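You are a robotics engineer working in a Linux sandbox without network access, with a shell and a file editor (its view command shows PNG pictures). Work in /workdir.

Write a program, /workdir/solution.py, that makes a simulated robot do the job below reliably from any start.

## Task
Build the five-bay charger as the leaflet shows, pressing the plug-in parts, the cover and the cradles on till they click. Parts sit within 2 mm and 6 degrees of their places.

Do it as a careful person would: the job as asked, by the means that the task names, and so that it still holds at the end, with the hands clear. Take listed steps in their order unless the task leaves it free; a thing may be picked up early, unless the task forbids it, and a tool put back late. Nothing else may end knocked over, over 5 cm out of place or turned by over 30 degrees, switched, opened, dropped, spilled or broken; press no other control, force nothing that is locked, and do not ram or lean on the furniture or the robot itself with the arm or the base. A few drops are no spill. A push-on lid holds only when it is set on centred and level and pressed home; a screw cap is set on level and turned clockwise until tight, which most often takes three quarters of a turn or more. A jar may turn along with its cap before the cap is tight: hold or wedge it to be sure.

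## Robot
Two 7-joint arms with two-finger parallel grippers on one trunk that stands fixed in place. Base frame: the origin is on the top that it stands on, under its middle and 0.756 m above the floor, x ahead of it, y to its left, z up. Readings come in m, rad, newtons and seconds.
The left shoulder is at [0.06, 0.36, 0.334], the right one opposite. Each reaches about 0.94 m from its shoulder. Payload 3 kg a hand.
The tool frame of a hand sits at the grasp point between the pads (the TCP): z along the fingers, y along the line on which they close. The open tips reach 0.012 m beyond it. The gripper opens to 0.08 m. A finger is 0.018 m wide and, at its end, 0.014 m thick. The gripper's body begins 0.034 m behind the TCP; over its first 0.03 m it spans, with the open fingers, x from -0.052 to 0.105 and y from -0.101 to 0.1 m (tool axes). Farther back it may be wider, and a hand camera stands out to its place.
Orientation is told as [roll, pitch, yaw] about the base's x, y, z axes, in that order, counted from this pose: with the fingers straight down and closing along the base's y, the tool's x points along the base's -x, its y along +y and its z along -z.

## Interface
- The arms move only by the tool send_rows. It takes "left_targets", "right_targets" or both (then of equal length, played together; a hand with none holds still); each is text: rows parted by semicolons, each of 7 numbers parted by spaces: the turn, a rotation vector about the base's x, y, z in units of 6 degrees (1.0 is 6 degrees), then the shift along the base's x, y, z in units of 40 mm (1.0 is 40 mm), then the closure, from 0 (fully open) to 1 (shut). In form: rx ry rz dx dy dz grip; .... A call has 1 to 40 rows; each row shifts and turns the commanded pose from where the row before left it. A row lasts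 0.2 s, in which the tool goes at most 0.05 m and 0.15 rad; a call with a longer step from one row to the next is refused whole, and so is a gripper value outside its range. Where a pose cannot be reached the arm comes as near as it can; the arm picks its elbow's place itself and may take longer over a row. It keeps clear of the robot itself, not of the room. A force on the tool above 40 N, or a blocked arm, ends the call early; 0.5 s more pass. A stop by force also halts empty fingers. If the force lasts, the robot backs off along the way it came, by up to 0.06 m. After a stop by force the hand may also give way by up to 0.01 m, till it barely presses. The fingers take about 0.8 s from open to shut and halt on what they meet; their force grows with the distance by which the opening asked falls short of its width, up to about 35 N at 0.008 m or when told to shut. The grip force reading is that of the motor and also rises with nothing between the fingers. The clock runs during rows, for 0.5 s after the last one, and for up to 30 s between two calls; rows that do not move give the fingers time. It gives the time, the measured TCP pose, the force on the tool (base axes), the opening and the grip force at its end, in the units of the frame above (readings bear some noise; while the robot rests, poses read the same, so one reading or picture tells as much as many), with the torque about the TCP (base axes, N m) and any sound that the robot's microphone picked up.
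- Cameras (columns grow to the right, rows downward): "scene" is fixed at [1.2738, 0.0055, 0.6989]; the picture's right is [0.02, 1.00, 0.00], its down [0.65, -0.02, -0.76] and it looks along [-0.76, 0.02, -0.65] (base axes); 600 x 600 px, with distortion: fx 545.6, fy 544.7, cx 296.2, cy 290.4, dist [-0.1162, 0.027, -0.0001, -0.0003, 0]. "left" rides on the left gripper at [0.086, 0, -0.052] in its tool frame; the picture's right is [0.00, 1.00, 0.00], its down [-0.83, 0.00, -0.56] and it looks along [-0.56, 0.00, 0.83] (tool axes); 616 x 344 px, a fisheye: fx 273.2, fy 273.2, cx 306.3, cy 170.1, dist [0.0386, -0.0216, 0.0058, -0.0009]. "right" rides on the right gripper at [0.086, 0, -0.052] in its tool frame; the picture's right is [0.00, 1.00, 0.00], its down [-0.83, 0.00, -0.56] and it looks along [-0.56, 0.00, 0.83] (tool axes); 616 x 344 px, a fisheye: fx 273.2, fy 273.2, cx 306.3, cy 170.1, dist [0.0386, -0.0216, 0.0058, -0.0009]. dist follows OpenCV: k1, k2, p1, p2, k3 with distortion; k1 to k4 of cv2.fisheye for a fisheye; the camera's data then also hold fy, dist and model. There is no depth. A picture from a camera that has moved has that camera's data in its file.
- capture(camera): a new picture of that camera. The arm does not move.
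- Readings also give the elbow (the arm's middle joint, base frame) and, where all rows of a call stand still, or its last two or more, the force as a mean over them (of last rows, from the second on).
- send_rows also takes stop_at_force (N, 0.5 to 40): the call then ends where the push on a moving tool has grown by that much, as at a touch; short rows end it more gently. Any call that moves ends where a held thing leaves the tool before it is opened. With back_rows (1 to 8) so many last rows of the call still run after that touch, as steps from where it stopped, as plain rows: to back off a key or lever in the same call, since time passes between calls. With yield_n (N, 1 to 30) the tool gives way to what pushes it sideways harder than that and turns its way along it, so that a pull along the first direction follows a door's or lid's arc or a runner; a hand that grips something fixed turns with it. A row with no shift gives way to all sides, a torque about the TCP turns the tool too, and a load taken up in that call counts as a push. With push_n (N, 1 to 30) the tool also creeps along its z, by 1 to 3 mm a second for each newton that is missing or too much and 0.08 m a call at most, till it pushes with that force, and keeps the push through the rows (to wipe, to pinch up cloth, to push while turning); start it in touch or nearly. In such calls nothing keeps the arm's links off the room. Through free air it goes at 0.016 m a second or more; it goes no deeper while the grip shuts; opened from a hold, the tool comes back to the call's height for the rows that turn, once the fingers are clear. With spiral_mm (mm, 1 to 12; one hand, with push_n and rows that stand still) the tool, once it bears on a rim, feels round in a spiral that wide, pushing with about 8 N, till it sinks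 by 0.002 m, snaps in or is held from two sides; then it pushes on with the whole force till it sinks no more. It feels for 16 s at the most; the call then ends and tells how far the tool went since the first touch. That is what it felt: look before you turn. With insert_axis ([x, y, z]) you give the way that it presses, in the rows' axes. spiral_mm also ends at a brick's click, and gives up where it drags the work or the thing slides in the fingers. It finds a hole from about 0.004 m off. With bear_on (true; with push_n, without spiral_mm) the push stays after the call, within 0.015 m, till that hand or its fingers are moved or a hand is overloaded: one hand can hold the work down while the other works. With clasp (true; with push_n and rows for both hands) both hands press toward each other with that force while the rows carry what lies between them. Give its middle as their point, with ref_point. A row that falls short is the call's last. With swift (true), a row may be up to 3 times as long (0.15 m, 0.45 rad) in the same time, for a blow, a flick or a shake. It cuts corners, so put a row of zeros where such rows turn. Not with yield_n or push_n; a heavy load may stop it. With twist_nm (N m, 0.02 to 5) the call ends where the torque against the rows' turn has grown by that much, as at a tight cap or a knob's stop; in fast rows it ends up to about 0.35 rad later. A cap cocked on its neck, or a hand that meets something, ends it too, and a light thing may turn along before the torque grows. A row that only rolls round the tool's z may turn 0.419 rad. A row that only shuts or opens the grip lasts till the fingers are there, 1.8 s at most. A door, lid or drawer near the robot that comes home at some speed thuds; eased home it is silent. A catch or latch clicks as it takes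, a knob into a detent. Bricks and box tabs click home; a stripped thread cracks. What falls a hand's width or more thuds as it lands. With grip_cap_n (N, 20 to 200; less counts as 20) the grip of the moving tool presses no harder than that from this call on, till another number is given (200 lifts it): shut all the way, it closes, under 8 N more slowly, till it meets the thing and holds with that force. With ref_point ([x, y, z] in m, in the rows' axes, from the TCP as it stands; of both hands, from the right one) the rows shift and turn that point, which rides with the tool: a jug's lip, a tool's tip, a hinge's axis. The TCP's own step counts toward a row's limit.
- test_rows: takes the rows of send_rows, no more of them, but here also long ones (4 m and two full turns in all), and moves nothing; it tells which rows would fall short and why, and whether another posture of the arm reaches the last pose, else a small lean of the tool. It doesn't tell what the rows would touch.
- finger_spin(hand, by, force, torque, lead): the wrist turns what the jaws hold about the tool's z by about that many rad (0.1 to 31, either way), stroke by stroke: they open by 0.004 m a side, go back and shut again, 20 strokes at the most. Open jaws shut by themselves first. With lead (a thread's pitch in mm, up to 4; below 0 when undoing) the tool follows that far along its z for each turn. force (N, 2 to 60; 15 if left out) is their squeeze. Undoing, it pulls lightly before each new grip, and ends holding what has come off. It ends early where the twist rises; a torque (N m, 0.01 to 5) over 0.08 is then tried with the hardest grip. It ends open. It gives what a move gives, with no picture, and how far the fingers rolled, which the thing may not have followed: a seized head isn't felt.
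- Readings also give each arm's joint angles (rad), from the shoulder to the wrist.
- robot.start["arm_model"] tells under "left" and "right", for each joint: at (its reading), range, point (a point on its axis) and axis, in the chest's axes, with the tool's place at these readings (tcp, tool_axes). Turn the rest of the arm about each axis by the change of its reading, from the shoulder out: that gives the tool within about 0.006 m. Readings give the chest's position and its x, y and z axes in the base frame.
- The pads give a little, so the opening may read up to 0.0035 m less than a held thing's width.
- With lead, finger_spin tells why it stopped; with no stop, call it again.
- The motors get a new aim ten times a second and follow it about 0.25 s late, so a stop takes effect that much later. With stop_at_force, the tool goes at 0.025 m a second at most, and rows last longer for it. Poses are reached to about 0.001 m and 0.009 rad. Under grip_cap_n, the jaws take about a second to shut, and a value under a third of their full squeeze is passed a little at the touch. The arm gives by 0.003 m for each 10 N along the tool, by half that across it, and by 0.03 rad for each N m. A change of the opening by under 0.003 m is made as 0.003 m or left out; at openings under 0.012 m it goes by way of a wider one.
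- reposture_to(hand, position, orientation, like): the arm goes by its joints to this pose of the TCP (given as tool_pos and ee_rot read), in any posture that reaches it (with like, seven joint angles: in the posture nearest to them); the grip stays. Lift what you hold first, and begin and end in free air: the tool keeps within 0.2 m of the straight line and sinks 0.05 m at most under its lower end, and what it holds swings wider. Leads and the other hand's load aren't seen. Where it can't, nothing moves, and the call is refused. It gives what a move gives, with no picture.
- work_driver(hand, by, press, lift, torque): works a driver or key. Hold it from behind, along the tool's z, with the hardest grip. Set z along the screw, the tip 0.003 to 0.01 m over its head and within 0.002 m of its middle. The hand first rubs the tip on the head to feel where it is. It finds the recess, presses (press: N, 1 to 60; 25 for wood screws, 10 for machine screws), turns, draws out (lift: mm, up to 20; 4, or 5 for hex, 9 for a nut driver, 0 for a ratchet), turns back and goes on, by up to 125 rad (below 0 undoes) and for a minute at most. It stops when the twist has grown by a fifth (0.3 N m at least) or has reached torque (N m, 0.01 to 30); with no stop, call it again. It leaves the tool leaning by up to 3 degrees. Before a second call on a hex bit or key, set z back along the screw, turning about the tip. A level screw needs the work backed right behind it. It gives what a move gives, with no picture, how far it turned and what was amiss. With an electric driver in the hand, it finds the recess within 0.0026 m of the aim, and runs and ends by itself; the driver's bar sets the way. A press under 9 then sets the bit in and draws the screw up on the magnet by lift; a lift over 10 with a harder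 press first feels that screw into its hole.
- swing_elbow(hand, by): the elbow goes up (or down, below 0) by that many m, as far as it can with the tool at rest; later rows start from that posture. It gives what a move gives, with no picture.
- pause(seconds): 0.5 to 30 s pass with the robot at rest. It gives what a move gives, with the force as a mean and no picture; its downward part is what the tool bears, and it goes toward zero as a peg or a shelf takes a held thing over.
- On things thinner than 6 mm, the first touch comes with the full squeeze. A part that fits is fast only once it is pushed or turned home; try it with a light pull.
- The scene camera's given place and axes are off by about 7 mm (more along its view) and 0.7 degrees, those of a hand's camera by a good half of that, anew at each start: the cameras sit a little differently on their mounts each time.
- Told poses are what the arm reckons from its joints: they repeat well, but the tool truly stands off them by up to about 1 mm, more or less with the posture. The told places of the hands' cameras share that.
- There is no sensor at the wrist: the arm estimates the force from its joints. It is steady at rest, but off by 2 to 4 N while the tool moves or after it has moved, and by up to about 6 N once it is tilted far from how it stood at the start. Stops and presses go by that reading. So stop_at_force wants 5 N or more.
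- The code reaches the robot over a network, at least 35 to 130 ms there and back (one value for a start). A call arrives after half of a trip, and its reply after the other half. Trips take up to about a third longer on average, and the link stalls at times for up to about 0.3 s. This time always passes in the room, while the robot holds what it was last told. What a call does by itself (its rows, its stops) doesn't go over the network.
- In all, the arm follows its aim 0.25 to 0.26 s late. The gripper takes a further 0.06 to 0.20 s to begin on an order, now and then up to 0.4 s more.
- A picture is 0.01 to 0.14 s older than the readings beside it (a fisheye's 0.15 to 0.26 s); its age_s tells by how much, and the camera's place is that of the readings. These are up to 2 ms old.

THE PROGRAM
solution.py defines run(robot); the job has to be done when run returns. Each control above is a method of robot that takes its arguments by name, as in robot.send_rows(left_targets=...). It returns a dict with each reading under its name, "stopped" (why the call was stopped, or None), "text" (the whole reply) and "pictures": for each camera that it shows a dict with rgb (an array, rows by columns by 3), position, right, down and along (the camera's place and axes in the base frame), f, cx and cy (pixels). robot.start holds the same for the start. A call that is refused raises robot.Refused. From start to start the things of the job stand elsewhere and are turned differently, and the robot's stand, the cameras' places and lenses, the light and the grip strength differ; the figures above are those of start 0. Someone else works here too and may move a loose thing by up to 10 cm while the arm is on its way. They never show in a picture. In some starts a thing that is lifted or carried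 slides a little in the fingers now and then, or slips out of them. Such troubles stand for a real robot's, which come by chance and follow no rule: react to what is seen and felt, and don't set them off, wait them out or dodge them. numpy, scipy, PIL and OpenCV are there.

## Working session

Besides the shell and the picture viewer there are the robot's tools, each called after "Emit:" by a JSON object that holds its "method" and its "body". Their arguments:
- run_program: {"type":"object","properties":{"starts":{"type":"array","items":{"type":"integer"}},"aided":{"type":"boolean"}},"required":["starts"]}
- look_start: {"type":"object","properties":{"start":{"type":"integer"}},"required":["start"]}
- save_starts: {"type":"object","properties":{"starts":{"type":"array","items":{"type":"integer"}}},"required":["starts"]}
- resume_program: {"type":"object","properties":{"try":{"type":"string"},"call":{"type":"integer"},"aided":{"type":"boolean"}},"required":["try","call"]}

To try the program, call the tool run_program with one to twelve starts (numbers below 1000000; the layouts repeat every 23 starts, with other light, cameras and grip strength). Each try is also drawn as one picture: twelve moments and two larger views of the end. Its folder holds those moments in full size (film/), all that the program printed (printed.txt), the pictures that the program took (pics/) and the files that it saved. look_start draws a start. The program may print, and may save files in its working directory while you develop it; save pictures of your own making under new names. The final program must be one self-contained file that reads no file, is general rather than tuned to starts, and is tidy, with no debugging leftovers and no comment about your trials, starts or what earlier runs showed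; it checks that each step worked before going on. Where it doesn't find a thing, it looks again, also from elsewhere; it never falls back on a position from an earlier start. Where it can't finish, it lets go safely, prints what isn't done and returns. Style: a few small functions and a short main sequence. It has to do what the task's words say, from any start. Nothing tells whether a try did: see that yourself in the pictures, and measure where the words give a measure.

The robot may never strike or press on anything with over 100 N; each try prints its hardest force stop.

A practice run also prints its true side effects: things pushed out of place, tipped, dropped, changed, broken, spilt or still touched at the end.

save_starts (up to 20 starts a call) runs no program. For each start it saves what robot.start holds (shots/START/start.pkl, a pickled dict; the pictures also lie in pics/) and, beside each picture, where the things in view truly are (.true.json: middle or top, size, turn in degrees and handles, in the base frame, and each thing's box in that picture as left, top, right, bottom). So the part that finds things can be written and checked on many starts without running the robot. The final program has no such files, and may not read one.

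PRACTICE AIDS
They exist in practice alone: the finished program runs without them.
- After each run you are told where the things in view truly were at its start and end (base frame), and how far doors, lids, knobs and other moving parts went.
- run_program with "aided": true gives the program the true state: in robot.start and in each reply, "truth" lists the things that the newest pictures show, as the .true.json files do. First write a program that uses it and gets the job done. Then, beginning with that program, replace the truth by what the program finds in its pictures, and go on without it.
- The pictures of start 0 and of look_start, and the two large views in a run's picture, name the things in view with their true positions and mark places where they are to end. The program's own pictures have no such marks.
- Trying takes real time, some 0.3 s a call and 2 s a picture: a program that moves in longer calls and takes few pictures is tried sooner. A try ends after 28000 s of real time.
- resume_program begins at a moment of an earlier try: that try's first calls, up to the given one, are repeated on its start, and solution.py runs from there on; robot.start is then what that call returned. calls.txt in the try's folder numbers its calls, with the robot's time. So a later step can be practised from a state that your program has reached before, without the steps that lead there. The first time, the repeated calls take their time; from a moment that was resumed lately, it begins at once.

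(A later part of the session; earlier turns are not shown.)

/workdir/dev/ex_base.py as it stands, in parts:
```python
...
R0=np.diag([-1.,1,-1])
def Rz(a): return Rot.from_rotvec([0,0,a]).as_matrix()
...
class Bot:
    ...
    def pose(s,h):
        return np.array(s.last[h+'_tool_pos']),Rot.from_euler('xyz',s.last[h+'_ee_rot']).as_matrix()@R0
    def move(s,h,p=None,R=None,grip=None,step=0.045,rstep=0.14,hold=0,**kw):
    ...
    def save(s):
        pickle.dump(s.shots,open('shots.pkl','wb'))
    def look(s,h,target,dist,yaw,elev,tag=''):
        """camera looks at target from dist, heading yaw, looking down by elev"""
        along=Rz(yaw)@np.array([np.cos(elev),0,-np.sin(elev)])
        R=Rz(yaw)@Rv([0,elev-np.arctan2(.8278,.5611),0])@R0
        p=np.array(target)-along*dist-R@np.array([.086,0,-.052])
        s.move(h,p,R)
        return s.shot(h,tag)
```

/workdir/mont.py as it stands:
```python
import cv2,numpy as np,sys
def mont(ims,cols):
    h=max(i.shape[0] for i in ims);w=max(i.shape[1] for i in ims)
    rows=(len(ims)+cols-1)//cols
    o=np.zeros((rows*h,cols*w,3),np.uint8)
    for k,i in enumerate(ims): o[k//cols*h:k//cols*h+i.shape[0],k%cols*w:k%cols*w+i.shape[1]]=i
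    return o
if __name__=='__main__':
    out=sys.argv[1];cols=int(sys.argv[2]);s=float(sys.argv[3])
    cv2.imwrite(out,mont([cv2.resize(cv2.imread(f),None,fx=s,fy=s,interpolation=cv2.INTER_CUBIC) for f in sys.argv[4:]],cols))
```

View /workdir/v/a.png

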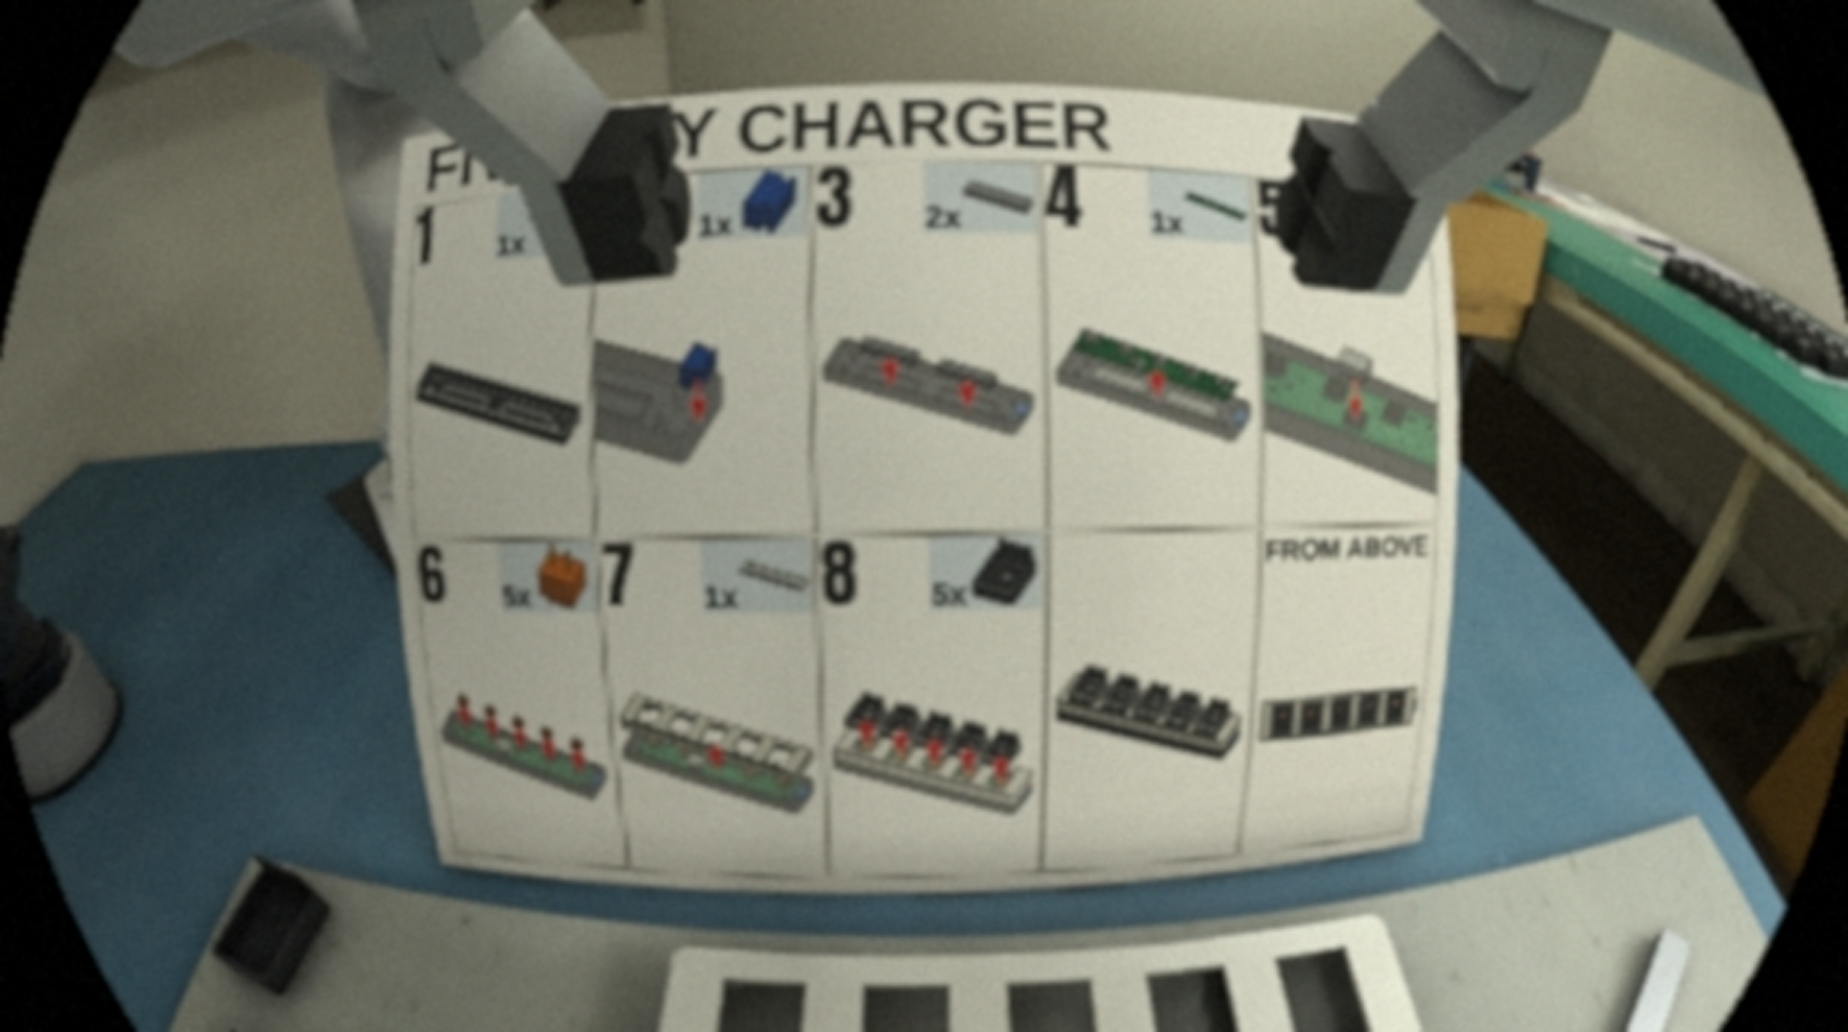

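View /workdir/v/b.png

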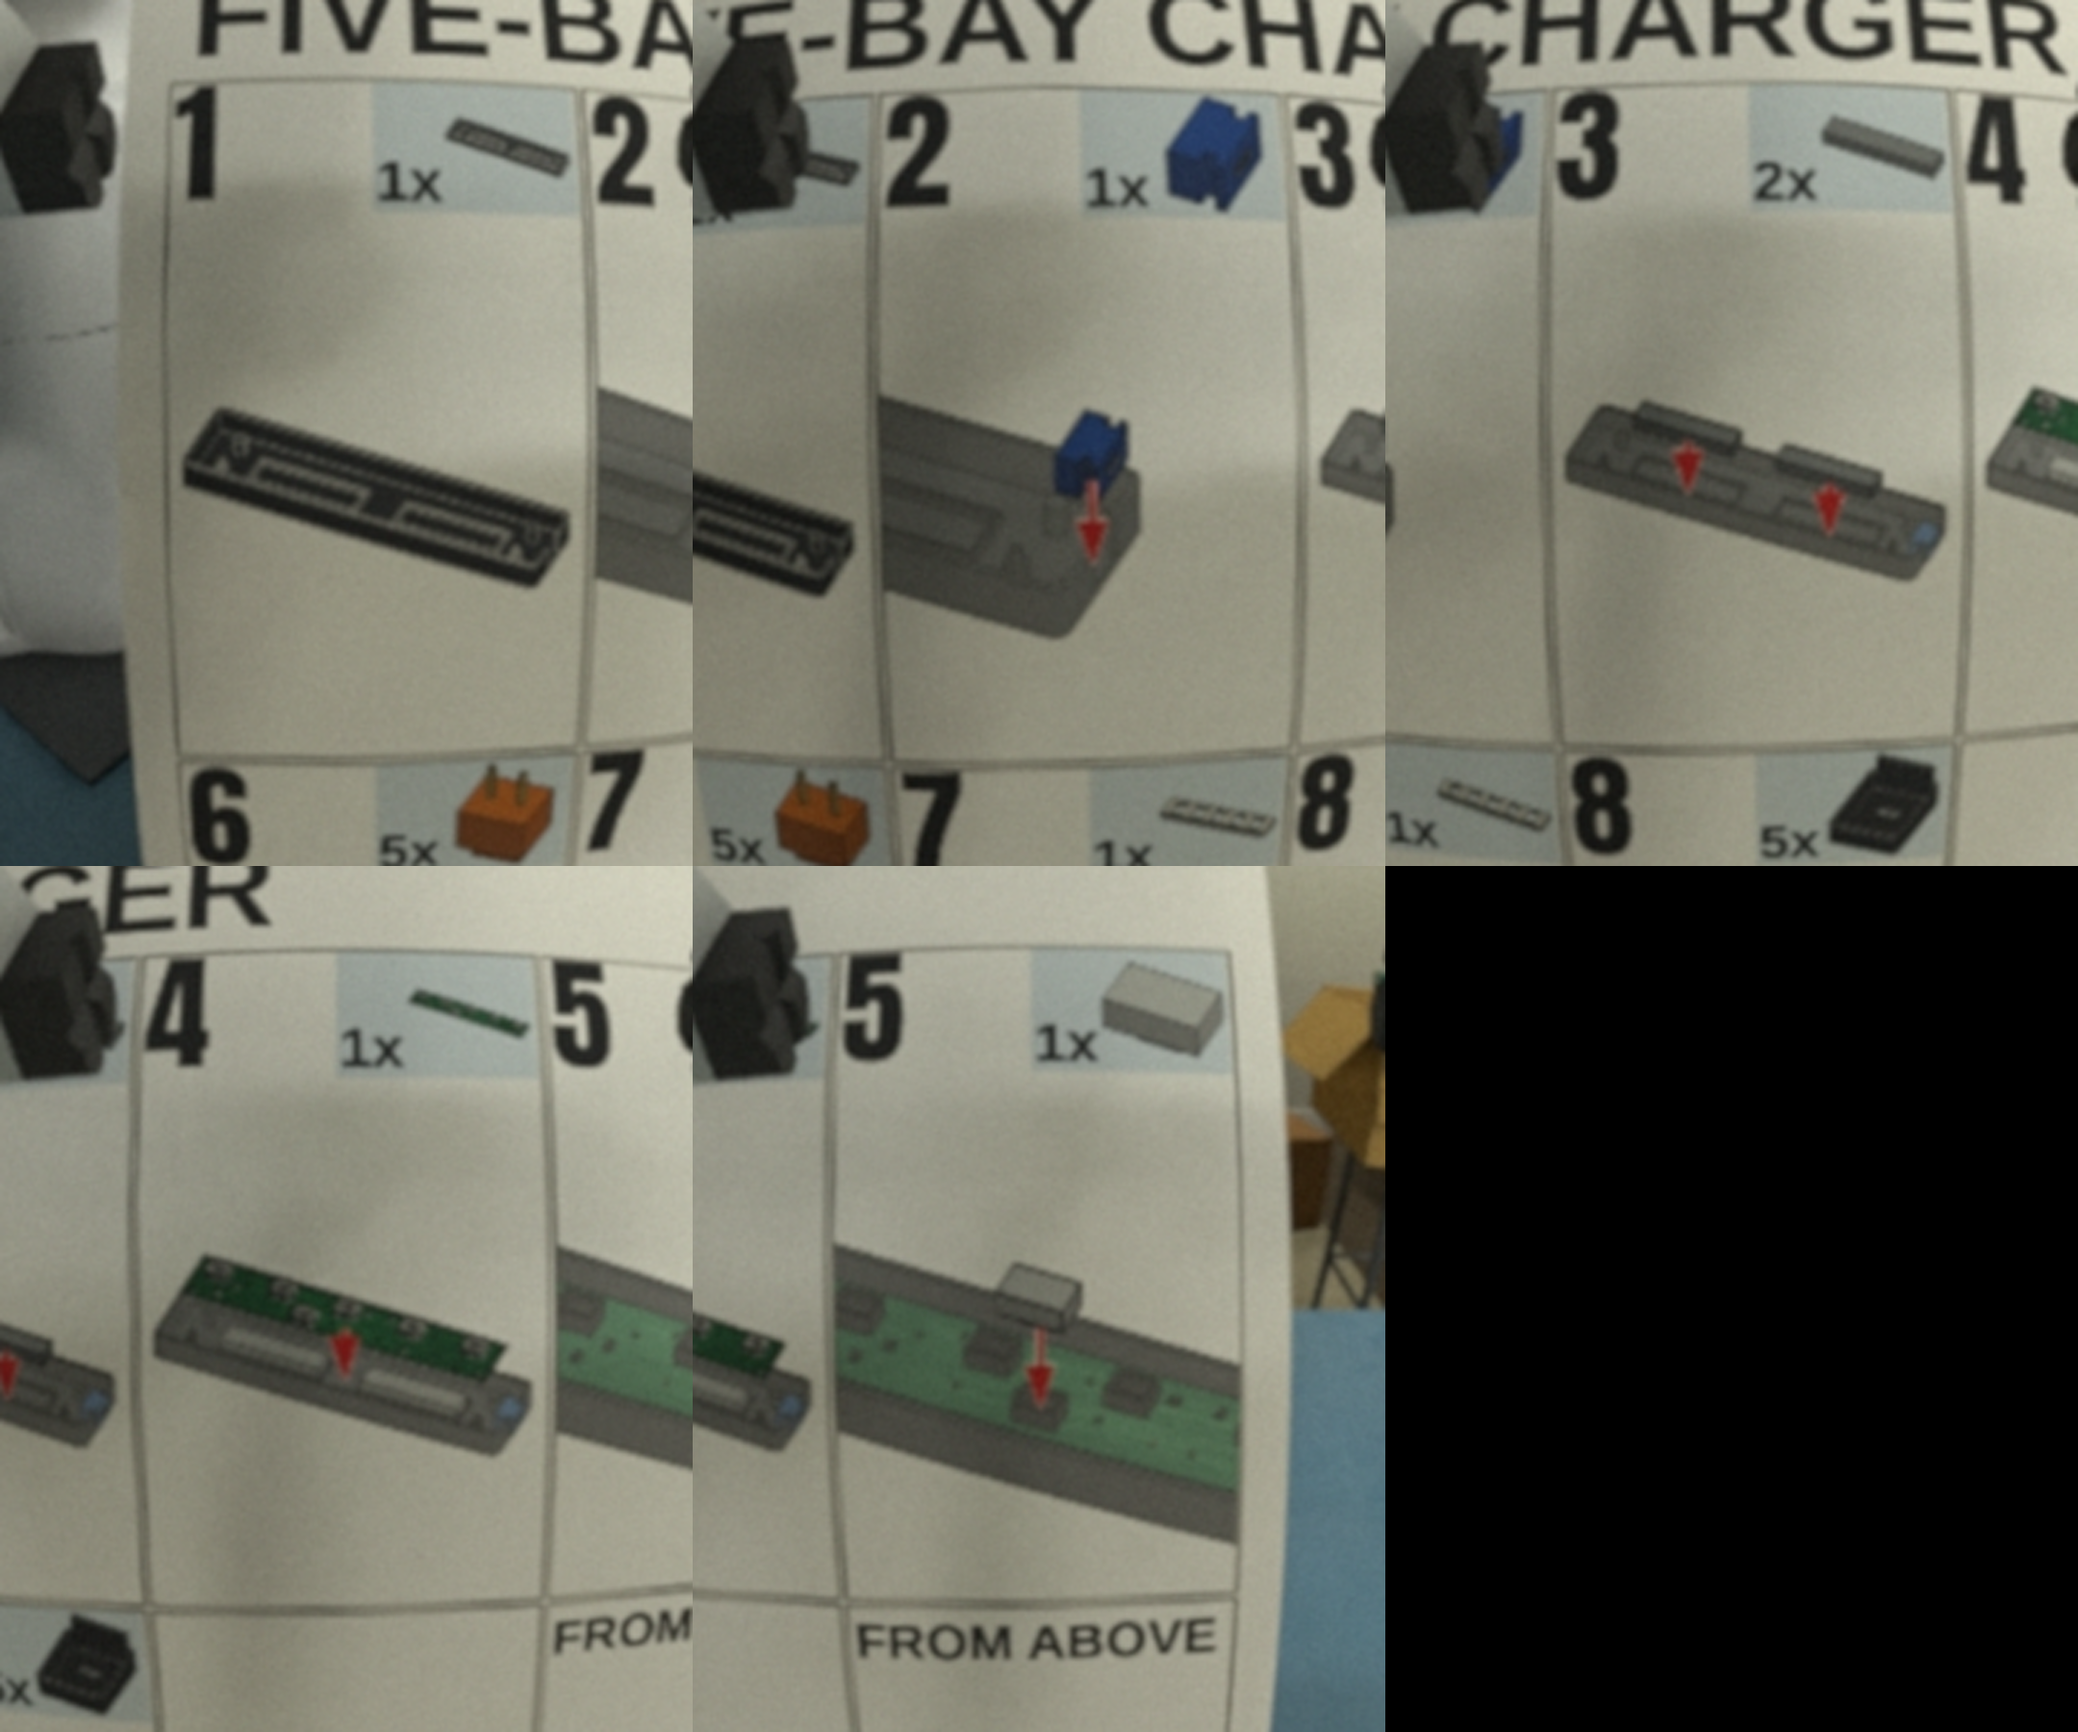

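View /workdir/v/c.png

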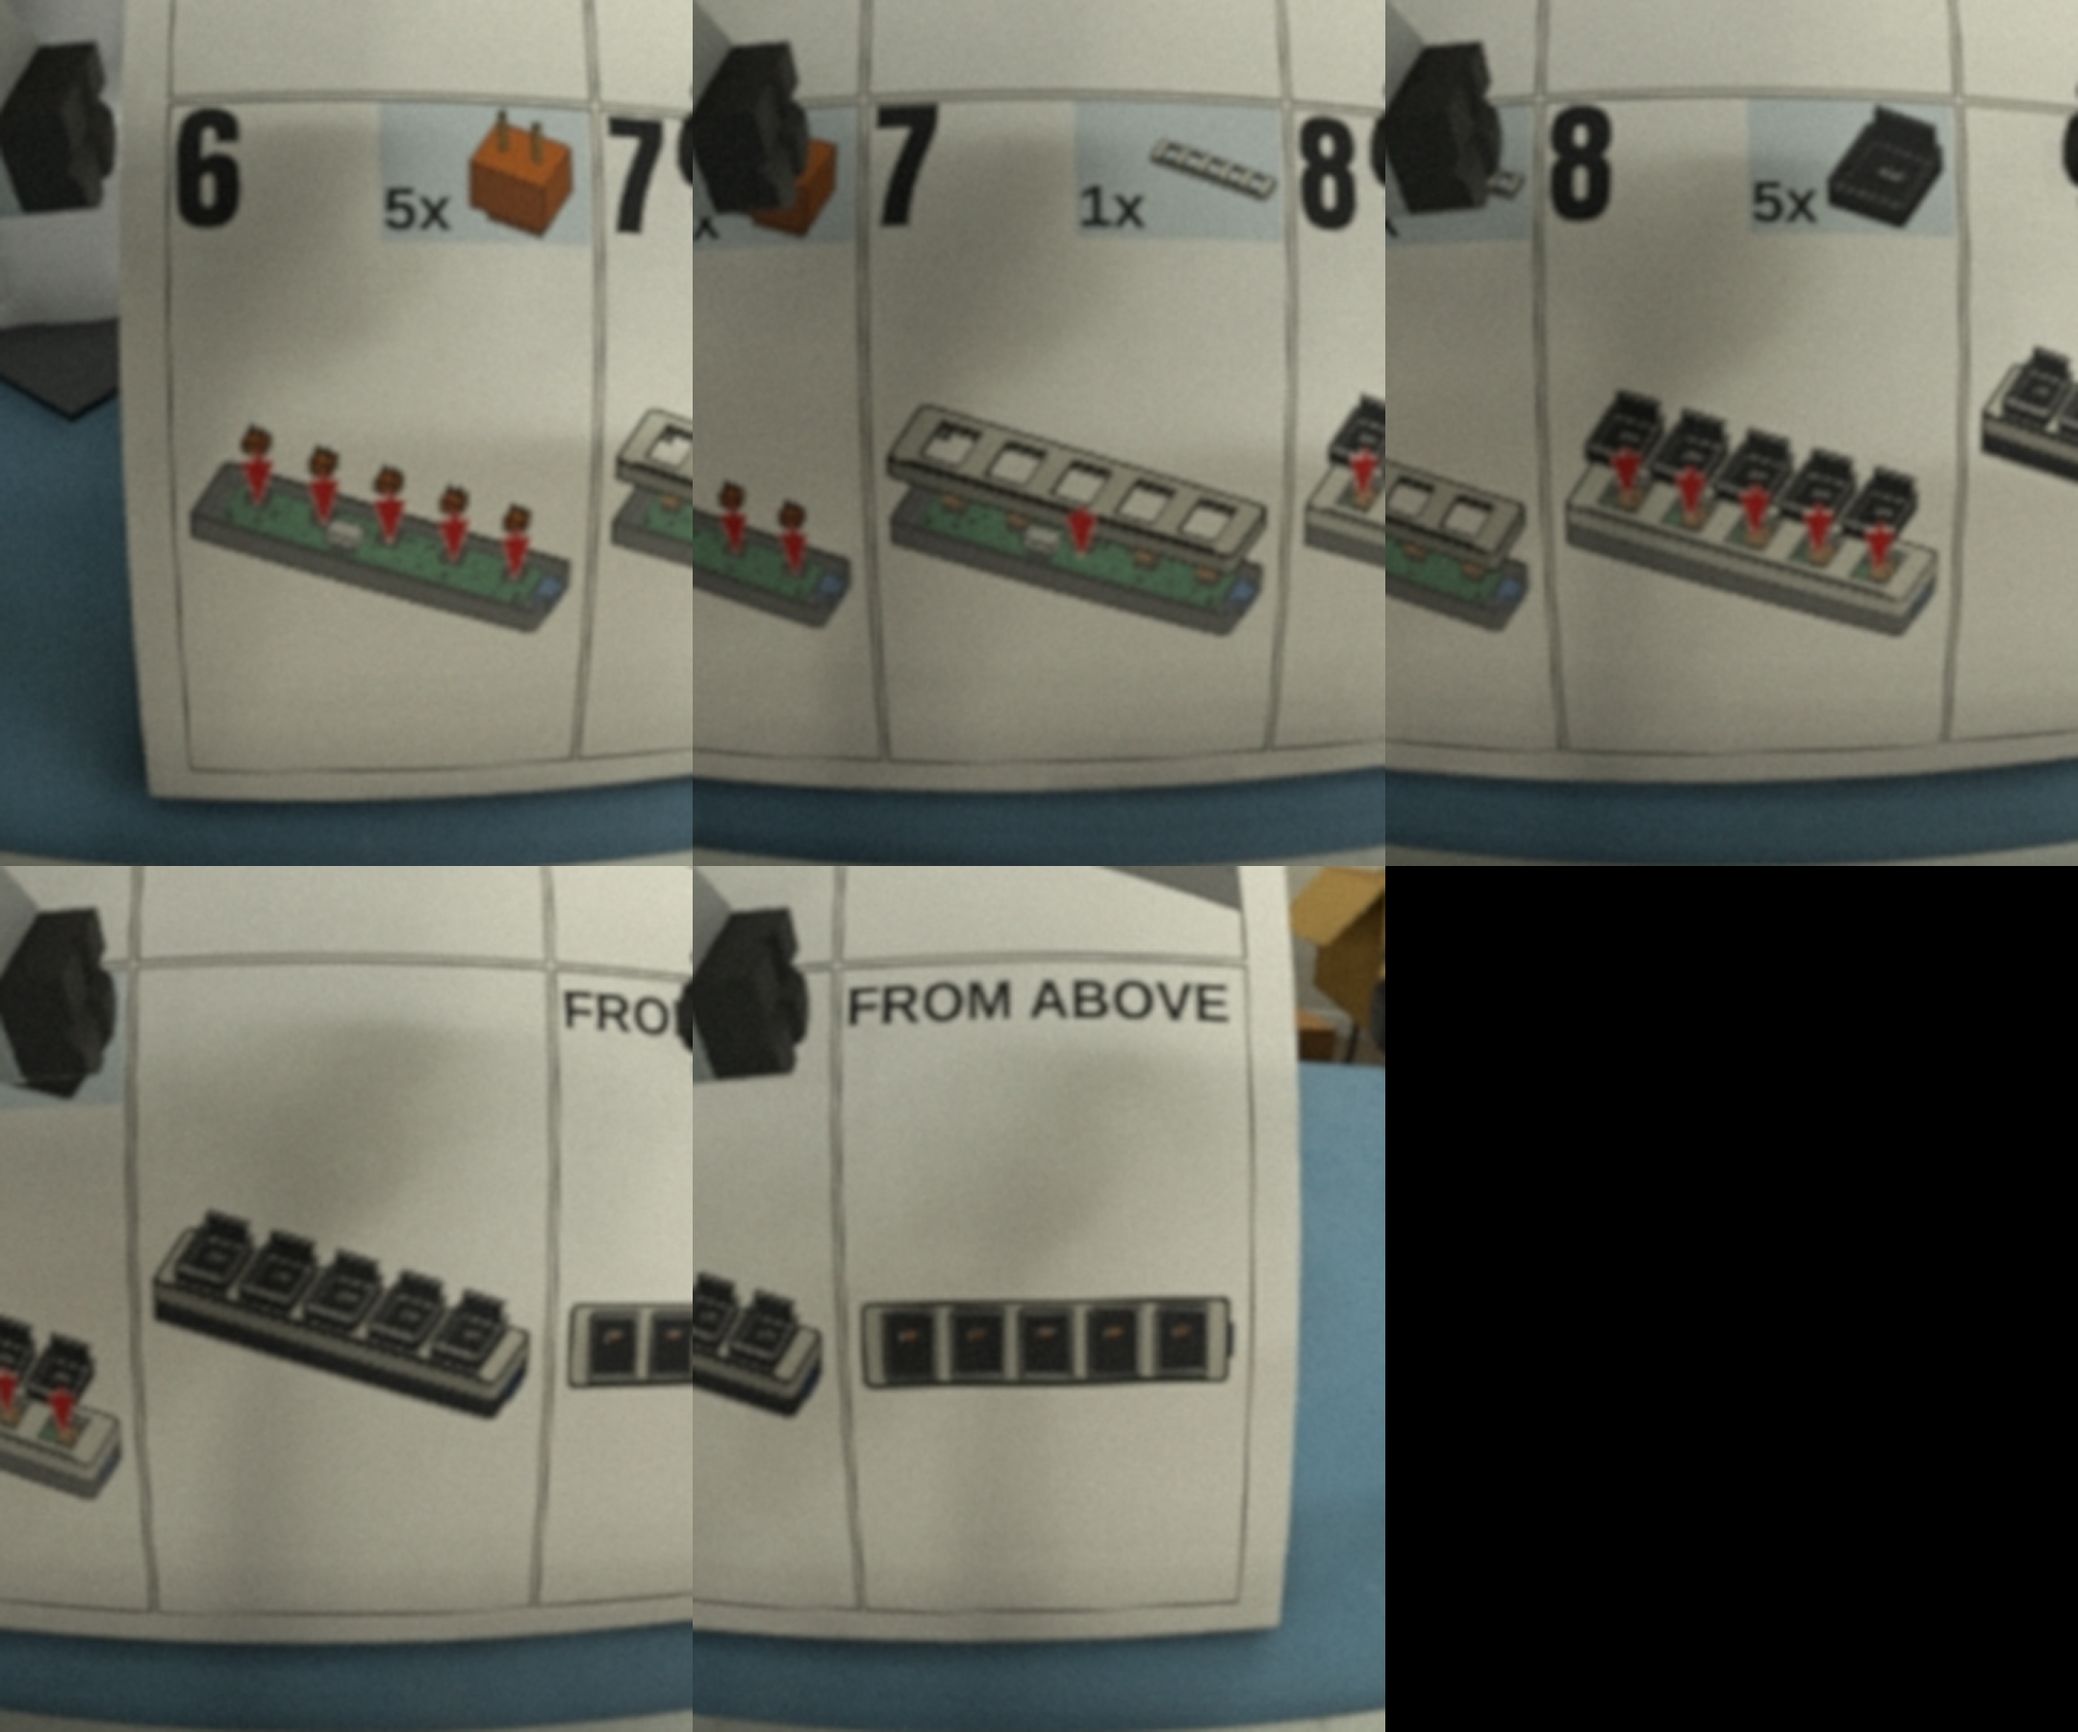

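```bash
cd /workdir
python3 - <<'E'
import pickle,cv2,numpy as np
for s in range(40):
    d=pickle.load(open(f'shots/{s}/start.pkl','rb'));o=f'{s:2d} '
    for c in ('left','right','scene'):
        p=d['pictures'][c]; g=p['rgb'].astype(np.float32).mean(2)[20:-20,120:-120]
        gr=lambda sg:np.hypot(*np.gradient(cv2.GaussianBlur(g,(0,0),sg)))
        a,b=gr(.5),gr(2); m=a>np.percentile(a,99.5)
        n=np.median(np.abs(cv2.Laplacian(g,-1)))
        o+=f"| {c} sharp {np.median(a[m]/b[m]):.2f} noise {n:.1f} mean {g.mean():.0f} f {p['f']} {p['cx']} {p['cy']} {p['rgb'].shape[:2] if s<2 else ''}"
    print(o)
E
```

```text
 0 | left sharp 2.16 noise 3.3 mean 120 f 273.2 306.3 170.1 (344, 616)| right sharp 2.45 noise 2.7 mean 97 f 273.2 306.3 170.1 (344, 616)| scene sharp 3.11 noise 2.3 mean 108 f 545.6 296.2 290.4 (600, 600)
 1 | left sharp 2.59 noise 4.7 mean 107 f 273.2 306.3 170.1 (344, 616)| right sharp 2.42 noise 4.0 mean 108 f 273.2 306.3 170.1 (344, 616)| scene sharp 3.16 noise 6.0 mean 100 f 720.8 296.2 290.4 (600, 600)
 2 | left sharp 1.87 noise 3.0 mean 109 f 273.2 306.3 170.1 | right sharp 2.38 noise 1.7 mean 94 f 273.2 306.3 170.1 | scene sharp 2.70 noise 3.0 mean 105 f 592.8 296.2 290.4 
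 3 | left sharp 2.87 noise 6.0 mean 119 f 273.2 306.3 170.1 | right sharp 2.39 noise 3.0 mean 131 f 273.2 306.3 170.1 | scene sharp 3.13 noise 3.0 mean 125 f 580.1 296.2 290.4 
 4 | left sharp 2.74 noise 3.3 mean 106 f 273.2 306.3 170.1 | right sharp 2.54 noise 5.0 mean 98 f 273.2 306.3 170.1 | scene sharp 2.74 noise 5.3 mean 111 f 726.8 296.2 290.4 
 5 | left sharp 1.87 noise 2.0 mean 90 f 273.2 306.3 170.1 | right sharp 2.53 noise 1.7 mean 85 f 273.2 306.3 170.1 | scene sharp 3.17 noise 4.3 mean 84 f 578.3 296.2 290.4 
 6 | left sharp 2.84 noise 6.0 mean 103 f 273.2 306.3 170.1 | right sharp 2.02 noise 5.3 mean 98 f 273.2 306.3 170.1 | scene sharp 2.56 noise 2.3 mean 100 f 726.8 296.2 290.4 
 7 | left sharp 2.84 noise 3.0 mean 101 f 273.2 306.3 170.1 | right sharp 1.89 noise 4.7 mean 85 f 273.2 306.3 170.1 | scene sharp 3.03 noise 4.7 mean 94 f 528.7 296.2 290.4 
 8 | left sharp 2.00 noise 5.3 mean 105 f 273.2 306.3 170.1 | right sharp 2.51 noise 4.3 mean 94 f 273.2 306.3 170.1 | scene sharp 2.54 noise 4.0 mean 110 f 628.9 296.2 290.4 
 9 | left sharp 1.91 noise 3.7 mean 118 f 273.2 306.3 170.1 | right sharp 1.81 noise 1.7 mean 85 f 273.2 306.3 170.1 | scene sharp 2.93 noise 4.0 mean 102 f 627.4 296.2 290.4 
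10 | left sharp 1.95 noise 5.3 mean 107 f 273.2 306.3 170.1 | right sharp 2.60 noise 2.0 mean 80 f 273.2 306.3 170.1 | scene sharp 2.49 noise 2.0 mean 94 f 487.5 296.2 290.4 
11 | left sharp 2.23 noise 4.3 mean 89 f 273.2 306.3 170.1 | right sharp 2.83 noise 2.0 mean 95 f 273.2 306.3 170.1 | scene sharp 3.34 noise 4.0 mean 104 f 542.2 296.2 290.4 
12 | left sharp 2.54 noise 2.3 mean 104 f 273.2 306.3 170.1 | right sharp 1.91 noise 2.7 mean 92 f 273.2 306.3 170.1 | scene sharp 2.78 noise 2.3 mean 95 f 726.8 296.2 290.4 
13 | left sharp 1.95 noise 3.3 mean 83 f 273.2 306.3 170.1 | right sharp 1.81 noise 3.3 mean 87 f 273.2 306.3 170.1 | scene sharp 2.78 noise 4.0 mean 109 f 560.1 296.2 290.4 
14 | left sharp 2.28 noise 3.3 mean 118 f 273.2 306.3 170.1 | right sharp 2.48 noise 4.0 mean 106 f 273.2 306.3 170.1 | scene sharp 2.60 noise 3.7 mean 107 f 554.4 296.2 290.4 
15 | left sharp 2.53 noise 4.0 mean 104 f 273.2 306.3 170.1 | right sharp 2.79 noise 2.7 mean 89 f 273.2 306.3 170.1 | scene sharp 2.83 noise 5.7 mean 97 f 672.3 296.2 290.4 
16 | left sharp 2.02 noise 2.3 mean 99 f 273.2 306.3 170.1 | right sharp 2.52 noise 3.0 mean 100 f 273.2 306.3 170.1 | scene sharp 3.29 noise 2.3 mean 107 f 492.9 296.2 290.4 
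17 | left sharp 1.87 noise 5.7 mean 97 f 273.2 306.3 170.1 | right sharp 2.66 noise 2.7 mean 88 f 273.2 306.3 170.1 | scene sharp 2.50 noise 5.3 mean 108 f 556.3 296.2 290.4 
18 | left sharp 2.24 noise 5.3 mean 95 f 273.2 306.3 170.1 | right sharp 2.27 noise 2.3 mean 90 f 273.2 306.3 170.1 | scene sharp 3.27 noise 4.3 mean 111 f 507.6 296.2 290.4 
19 | left sharp 2.98 noise 3.3 mean 119 f 273.2 306.3 170.1 | right sharp 2.47 noise 3.7 mean 114 f 273.2 306.3 170.1 | scene sharp 2.92 noise 3.0 mean 132 f 603.0 296.2 290.4 
20 | left sharp 2.30 noise 2.3 mean 120 f 273.2 306.3 170.1 | right sharp 2.44 noise 4.3 mean 84 f 273.2 306.3 170.1 | scene sharp 3.25 noise 4.3 mean 97 f 568.3 296.2 290.4 
21 | left sharp 2.25 noise 3.3 mean 86 f 273.2 306.3 170.1 | right sharp 2.67 noise 3.7 mean 76 f 273.2 306.3 170.1 | scene sharp 2.80 noise 4.3 mean 89 f 726.8 296.2 290.4 
22 | left sharp 2.22 noise 2.3 mean 133 f 273.2 306.3 170.1 | right sharp 2.26 noise 1.7 mean 121 f 273.2 306.3 170.1 | scene sharp 2.86 noise 2.3 mean 137 f 726.8 296.2 290.4 
23 | left sharp 2.35 noise 5.3 mean 105 f 273.2 306.3 170.1 | right sharp 2.25 noise 4.7 mean 117 f 273.2 306.3 170.1 | scene sharp 2.57 noise 3.7 mean 102 f 726.8 296.2 290.4 
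24 | left sharp 2.57 noise 2.7 mean 132 f 273.2 306.3 170.1 | right sharp 2.25 noise 2.0 mean 115 f 273.2 306.3 170.1 | scene sharp 3.25 noise 4.0 mean 123 f 701.3 296.2 290.4 
25 | left sharp 2.65 noise 3.0 mean 83 f 273.2 306.3 170.1 | right sharp 2.59 noise 3.0 mean 94 f 273.2 306.3 170.1 | scene sharp 2.99 noise 2.3 mean 99 f 726.8 296.2 290.4 
26 | left sharp 2.30 noise 5.0 mean 116 f 273.2 306.3 170.1 | right sharp 2.44 noise 1.7 mean 96 f 273.2 306.3 170.1 | scene sharp 2.39 noise 4.0 mean 111 f 562.8 296.2 290.4 
27 | left sharp 2.79 noise 3.7 mean 88 f 273.2 306.3 170.1 | right sharp 2.00 noise 5.0 mean 88 f 273.2 306.3 170.1 | scene sharp 2.81 noise 5.0 mean 99 f 508.6 296.2 290.4 
28 | left sharp 1.94 noise 2.0 mean 112 f 273.2 306.3 170.1 | right sharp 2.20 noise 1.3 mean 90 f 273.2 306.3 170.1 | scene sharp 2.68 noise 2.0 mean 109 f 726.8 296.2 290.4 
29 | left sharp 2.48 noise 5.7 mean 114 f 273.2 306.3 170.1 | right sharp 2.12 noise 3.0 mean 96 f 273.2 306.3 170.1 | scene sharp 2.68 noise 4.3 mean 104 f 726.8 296.2 290.4 
30 | left sharp 2.55 noise 5.3 mean 112 f 273.2 306.3 170.1 | right sharp 2.23 noise 4.0 mean 99 f 273.2 306.3 170.1 | scene sharp 2.40 noise 2.7 mean 118 f 533.0 296.2 290.4 
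31 | left sharp 2.87 noise 3.0 mean 104 f 273.2 306.3 170.1 | right sharp 2.44 noise 2.0 mean 83 f 273.2 306.3 170.1 | scene sharp 2.71 noise 3.3 mean 113 f 726.8 296.2 290.4 
32 | left sharp 2.29 noise 2.3 mean 132 f 273.2 306.3 170.1 | right sharp 2.44 noise 4.3 mean 108 f 273.2 306.3 170.1 | scene sharp 3.07 noise 2.7 mean 113 f 628.4 296.2 290.4 
33 | left sharp 1.93 noise 4.0 mean 86 f 273.2 306.3 170.1 | right sharp 1.83 noise 3.0 mean 87 f 273.2 306.3 170.1 | scene sharp 2.82 noise 5.3 mean 101 f 709.9 296.2 290.4 
34 | left sharp 2.94 noise 4.7 mean 122 f 273.2 306.3 170.1 | right sharp 2.80 noise 3.3 mean 115 f 273.2 306.3 170.1 | scene sharp 3.19 noise 2.7 mean 131 f 528.8 296.2 290.4 
35 | left sharp 2.29 noise 2.3 mean 135 f 273.2 306.3 170.1 | right sharp 2.41 noise 2.3 mean 127 f 273.2 306.3 170.1 | scene sharp 3.15 noise 4.0 mean 113 f 726.8 296.2 290.4 
36 | left sharp 2.32 noise 5.3 mean 98 f 273.2 306.3 170.1 | right sharp 2.59 noise 2.3 mean 95 f 273.2 306.3 170.1 | scene sharp 2.86 noise 6.0 mean 112 f 555.8 296.2 290.4 
37 | left sharp 2.05 noise 2.0 mean 116 f 273.2 306.3 170.1 | right sharp 2.66 noise 4.0 mean 103 f 273.2 306.3 170.1 | scene sharp 2.67 noise 2.3 mean 131 f 530.3 296.2 290.4 
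38 | left sharp 2.43 noise 2.7 mean 95 f 273.2 306.3 170.1 | right sharp 2.56 noise 5.0 mean 85 f 273.2 306.3 170.1 | scene sharp 3.19 noise 2.7 mean 107 f 483.5 296.2 290.4 
39 | left sharp 2.78 noise 3.7 mean 110 f 273.2 306.3 170.1 | right sharp 2.34 noise 2.7 mean 90 f 273.2 306.3 170.1 | scene sharp 2.61 noise 5.0 mean 107 f 505.7 296.2 290.4 
```

```bash
cd /workdir; cat > dev/e2.py <<'E'
def run(robot):
    b=Bot(robot)
    T=robot.start['truth']
    bd=[t for t in T if 'board' in t['name']][0]
    a=np.radians(bd['yaw']); o=np.array(bd['centre'])
    K=lambda x,y,z=0:o+Rz(a)@np.array([x,y,z])/1000
    b.move('right',[0.4,-0.45,0.33])
    b.move('left',b.pose('left')[0]*[1,1,0]+[0,0,.34])
    b.move('left',K(0,0,320),Rz(a)@R0)
    V=0.975;H=np.pi/2
    for y in (84,0,-90):
        for x in ((-110,-55,0,55,110) if y else (110,55,0,-55,-110)):
            b.look('left',K(x,y,5),0.125,a+H,H,f'top {x} {y}')
    for x in (110,0,-110): b.look('left',K(x,-90,0),0.11,a+H,V,f'front {x}')
    for x in (-110,0,110): b.look('left',K(x,0,0),0.11,a+H,.6,f'lowfront {x}')
    b.look('left',K(110,-90,0),0.11,a,V,'inend')
    b.look('left',K(-110,-90,0),0.12,a,V,'outend-')
    b.look('left',K(-110,40,0),0.12,a,.7,'outend-b')
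    b.move('left',K(-110,-90,80))
    for x in (-110,0,110): b.look('left',K(x,-90,0),0.12,a-H,V,f'back {x}')
    b.look('left',K(120,-90,0),0.10,a-2*H,V,'outend')
    b.look('left',K(120,-90,0),0.11,a-2*H,.6,'outend')
    b.look('left',K(120,40,0),0.12,a-2*H,.6,'outendb')
    b.look('left',K(-110,-90,0),0.12,a-2*H,V,'inend-')
    b.move('left',b.pose('left')[0]+[0,0,.05])
    cr=[t for t in T if 'cradle' in t['name']]; bl=[t for t in T if 'block' in t['name']]
    things=[t for t in T if 'inlet' in t['name']]+cr[1:2]+bl[:1]+[t for t in T if 'module' in t['name']]
    ys=[-2.3,-1.2,0,1.1,2.2]
    for t in things:
        b.look('left',t['centre'],0.15,ys[0],H,t['name'])
        for y in ys: b.look('left',t['centre'],0.12,y,.8,t['name'])
        ys=ys[::-1]
        b.move('left',b.pose('left')[0]+[0,0,.05])
    b.move('left',K(250,-80,150),Rz(0)@R0)
    for x in (250,0,-250):
        b.look('left',K(x,-40,0),0.28,a+H,H,'wide')
    b.save()
E
cat dev/ex_base.py dev/e2.py > solution.py
```

```text
(no output)
```

Emit:
{"method": "run_program", "body": {"starts": [19], "aided": true}}

```text
start 19: the program ran to its end; ended at 130 s after 126 calls; force stops 1, the hardest at 85 N; side effects: none; picture: runs/005_start19/film.png
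truly, at the start (base frame, m): power inlet middle [0.36, -0.021, 0.009], turned -120.0 degrees; ballast bar middle [0.39, 0.08, 0.007], turned -127.0 degrees; ballast bar middle [0.606, 0.387, 0.007], turned -59.0 degrees; charger circuit board middle [0.54, 0.215, 0.014], turned 53.0 degrees; contact block middle [0.699, 0.289, 0.008], turned 90.0 degrees; contact block middle [0.68, 0.365, 0.008], turned -144.0 degrees; contact block middle [0.844, 0.352, 0.008], turned 126.0 degrees; contact block middle [0.805, 0.31, 0.008], turned 41.0 degrees; contact block middle [0.688, 0.401, 0.008], turned 147.0 degrees; controller module middle [0.784, 0.44, 0.009], turned 164.0 degrees; charger cover middle [0.473, 0.265, 0.015], turned 53.0 degrees; charger cradle middle [0.583, -0.027, 0.012], turned -35.0 degrees; charger cradle middle [0.485, -0.019, 0.016], turned 76.0 degrees; charger cradle middle [0.43, 0.028, 0.016], turned 57.0 degrees; charger cradle middle [0.397, -0.06, 0.016], turned 54.0 degrees; charger cradle middle [0.287, 0.079, 0.016], turned 111.0 degrees
truly, at the end (base frame, m): power inlet middle [0.36, -0.021, 0.009], turned -120.0 degrees; ballast bar middle [0.39, 0.08, 0.007], turned -127.0 degrees; ballast bar middle [0.606, 0.387, 0.007], turned -59.0 degrees; charger circuit board middle [0.54, 0.215, 0.014], turned 53.0 degrees; contact block middle [0.699, 0.289, 0.008], turned 90.0 degrees; contact block middle [0.68, 0.365, 0.008], turned -144.0 degrees; contact block middle [0.844, 0.352, 0.008], turned 126.0 degrees; contact block middle [0.805, 0.31, 0.008], turned 41.0 degrees; contact block middle [0.688, 0.401, 0.008], turned 147.0 degrees; controller module middle [0.784, 0.44, 0.009], turned 164.0 degrees; charger cover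 middle [0.473, 0.265, 0.015], turned 53.0 degrees; charger cradle middle [0.583, -0.027, 0.012], turned -35.0 degrees; charger cradle middle [0.485, -0.019, 0.016], turned 76.0 degrees; charger cradle middle [0.43, 0.028, 0.016], turned 57.0 degrees; charger cradle middle [0.397, -0.06, 0.016], turned 54.0 degrees; charger cradle middle [0.287, 0.079, 0.016], turned 111.0 degrees
[0.1, 0.8, -1.1] open 0.0801
left t 73.0 err mm [4.4 0.2 0. ] deg [ -0.18   0.1  -21.91] F [-0.5, 0.5, 1.2] open 0.0801
left t 74.1 err mm [-0.4  0.4  0.7] deg [-0.11 -0.03 -0.11] F [-0.6, 0.1, 0.3] open 0.0801
left t 76.1 err mm [ 0.1  0.2 -1.2] deg [-0.02  0.28  0.41] F [-1.4, 0.3, -1.8] open 0.0801
left t 77.8 err mm [-6.6  9.6  3.1] deg [-12.96  -9.27  -0.17] F [0.7, 0.0, -0.3] open 0.0801
left t 80.3 err mm [ 0.  -0.   0.5] deg [-0.44 -0.09 -0.11] F [-1.0, 1.4, 0.7] open 0.0801
left t 82.7 err mm [-0.  -0.6  0.1] deg [ 0.17 -0.17 -0.14] F [0.2, -1.0, -0.3] open 0.0801
left t 85.2 err mm [ 0.  -0.6 -0.4] deg [-0.36  0.16  0.29] F [-0.3, 1.7, -0.4] open 0.0801
left t 87.5 err mm [-0.4  0.5 -0.6] deg [-0.11 -0.05  0.08] F [-1.4, 0.0, -1.9] open 0.0801
left t 88.6 err mm [-0.3  0.2  0.9] deg [-0.04 -0.04  0.12] F [-0.1, -0.7, -0.7] open 0.0801
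left t 90.8 err mm [ 1. -1. -0.] deg [ 0.06 -0.05 -0.  ] F [-1.5, -1.2, -0.7] open 0.0801
left t 92.7 err mm [-0.3 -0.4 -0.2] deg [ 0.  -0.  -0.4] F [-1.5, 0.4, 0.1] open 0.0801
left t 95.0 err mm [-0.6  0.7 -1.1] deg [ 0.04 -0.23  0.38] F [-1.6, 1.1, -1.6] open 0.0801
left t 97.5 err mm [ 0.8  0.2 -0.2] deg [-0.    0.01  0.17] F [-1.8, 0.1, -0.2] open 0.0801
left t 100.0 err mm [-0.1  0.1 -0.2] deg [-0.29 -0.42 -0.03] F [-0.2, 2.2, 1.3] open 0.0801
left t 102.3 err mm [ 0.5 -0.4 -0.2] deg [-0.17  0.51  0.15] F [0.1, 1.3, -0.4] open 0.0801
left t 103.4 err mm [-0.7  0.7  0.6] deg [-0.17 -0.26 -0.25] F [-0.8, 1.4, -0.6] open 0.0801
left t 105.2 err mm [ 0.6 -0.9 -0. ] deg [ 0.16 -0.06 -0.3 ] F [0.5, 0.0, -0.1] open 0.0801
left t 107.1 err mm [-0.9  0.4 -0.6] deg [ 0.38 -0.42  0.53] F [-1.4, 1.4, -0.6] open 0.0801
left t 109.4 err mm [0.6 0.4 0.1] deg [-0.03  0.21 -0.37] F [0.1, 1.6, 1.5] open 0.0801
left t 111.7 err mm [-0.5 -0.5 -0.3] deg [ 0.28 -0.05  0.22] F [-0.7, 1.3, 0.1] open 0.0801
left t 114.2 err mm [-0.3  0.7  0.3] deg [-0.03  0.11 -0.25] F [-1.3, 1.5, -0.2] open 0.0801
left t 116.5 err mm [-0.2  0.1 -0.5] deg [0.12 0.04 0.15] F [-0.6, 0.9, -0.3] open 0.0801
left t 117.6 err mm [-0.7 -0.2  0.1] deg [0.12 0.05 0.21] F [0.2, -0.7, -0.3] open 0.0801
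left t 121.6 err mm [ 0.7 -0.8  1.3] deg [0.17 0.17 0.17] F [-0.4, 0.3, -1.1] open 0.0801
left t 126.0 err mm [-0.9 -0.6  0.5] deg [ 0.28  0.05 -0.15] F [-1.7, 1.9, -1.7] open 0.0801
left t 127.9 err mm [0.4 0.2 0.1] deg [ 0.14 -0.05  0.11] F [-2.0, 1.7, -0.7] open 0.0801
left t 130.0 err mm [-0.  -0.8 -0.2] deg [-0.15 -0.2  -0.28] F [-0.3, 1.8, -0.4] open 0.0801
```

```bash
cd /workdir; grep -n -B2 -A3 STOP runs/005_start19/printed.txt; python3 - <<'E'
import pickle,cv2,numpy as np
from mont import mont
S=pickle.load(open('runs/005_start19/shots.pkl','rb'))
print([(i,t) for i,(t,c,r) in enumerate(S)])
G=lambda i:(255*(i/255.)**.6).astype(np.uint8)
ims=[G(r['pictures'][c]['rgb'][::-1,::-1,::-1]) for t,c,r in S if c=='left']
up=lambda i,s:cv2.resize(i,None,fx=s,fy=s,interpolation=cv2.INTER_CUBIC)
cv2.imwrite('v/a.png',mont([up(ims[i][70:,100:516],2.2) for i in (0,5,7,10,14,15)],2))
E
```

```text
1:STOP stopped in row 11 (right hand): the force on the tool passed its limit at 85 N (the readings are from after the stop); the commanded pose is now the measured one
2-right t 3.0 err mm [ 0.5 20.1 -2.2] deg [-0.23 -0.23  0.8 ] F [-1.1, 0.2, 0.4] open 0.0801
3-left t 4.1 err mm [ 0.  -0.5  0.3] deg [0. 0. 0.] F [-0.3, 1.6, -0.5] open 0.0801
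4-left t 6.3 err mm [-0.6  0.  -0.3] deg [0.23 0.11 0.11] F [-0.4, 1.8, -0.3] open 0.0801
--
7-left t 12.2 err mm [-0.6 -0.1  0.5] deg [ 0.11 -0.17  0.14] F [-0.3, 1.3, -0.5] open 0.0801
8-left t 13.3 err mm [ 0.8  0.4 -0.1] deg [ 0.11 -0.17  0.02] F [-0.6, 0.7, -0.3] open 0.0801
9:STOP stopped in row 2 (left hand): the arm was blocked; the commanded pose is now the measured one
10-left t 14.5 err mm [-17.8 -25.4   0.4] deg [ 0.14 -0.2   0.17] F [-0.9, 1.3, -0.4] open 0.0801
11-left t 15.6 err mm [-1.1 -0.2 -0.7] deg [0.01 0.25 0.03] F [-2.3, 2.1, -0.3] open 0.0801
12-left t 16.7 err mm [0.8 0.5 1.3] deg [ 0.22 -0.26 -0.17] F [0.3, 1.0, 1.3] open 0.0801
[(0, 'top -110 84'), (1, 'top -55 84'), (2, 'top 0 84'), (3, 'top 55 84'), (4, 'top 110 84'), (5, 'top 110 0'), (6, 'top 55 0'), (7, 'top 0 0'), (8, 'top -55 0'), (9, 'top -110 0'), (10, 'top -110 -90'), (11, 'top -55 -90'), (12, 'top 0 -90'), (13, 'top 55 -90'), (14, 'top 110 -90'), (15, 'front 110'), (16, 'front 0'), (17, 'front -110'), (18, 'lowfront -110'), (19, 'lowfront 0'), (20, 'lowfront 110'), (21, 'inend'), (22, 'outend-'), (23, 'outend-b'), (24, 'back -110'), (25, 'back 0'), (26, 'back 110'), (27, 'outend'), (28, 'outend'), (29, 'outendb'), (30, 'inend-'), (31, 'power inlet'), (32, 'power inlet'), (33, 'power inlet'), (34, 'power inlet'), (35, 'power inlet'), (36, 'power inlet'), (37, 'charger cradle'), (38, 'charger cradle'), (39, 'charger cradle'), (40, 'charger cradle'), (41, 'charger cradle'), (42, 'charger cradle'), (43, 'contact block'), (44, 'contact block'), (45, 'contact block'), (46, 'contact block'), (47, 'contact block'), (48, 'contact block'), (49, 'controller module'), (50, 'controller module'), (51, 'controller module'), (52, 'controller module'), (53, 'controller module'), (54, 'controller module'),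 (55, 'wide'), (56, 'wide'), (57, 'wide')]
```

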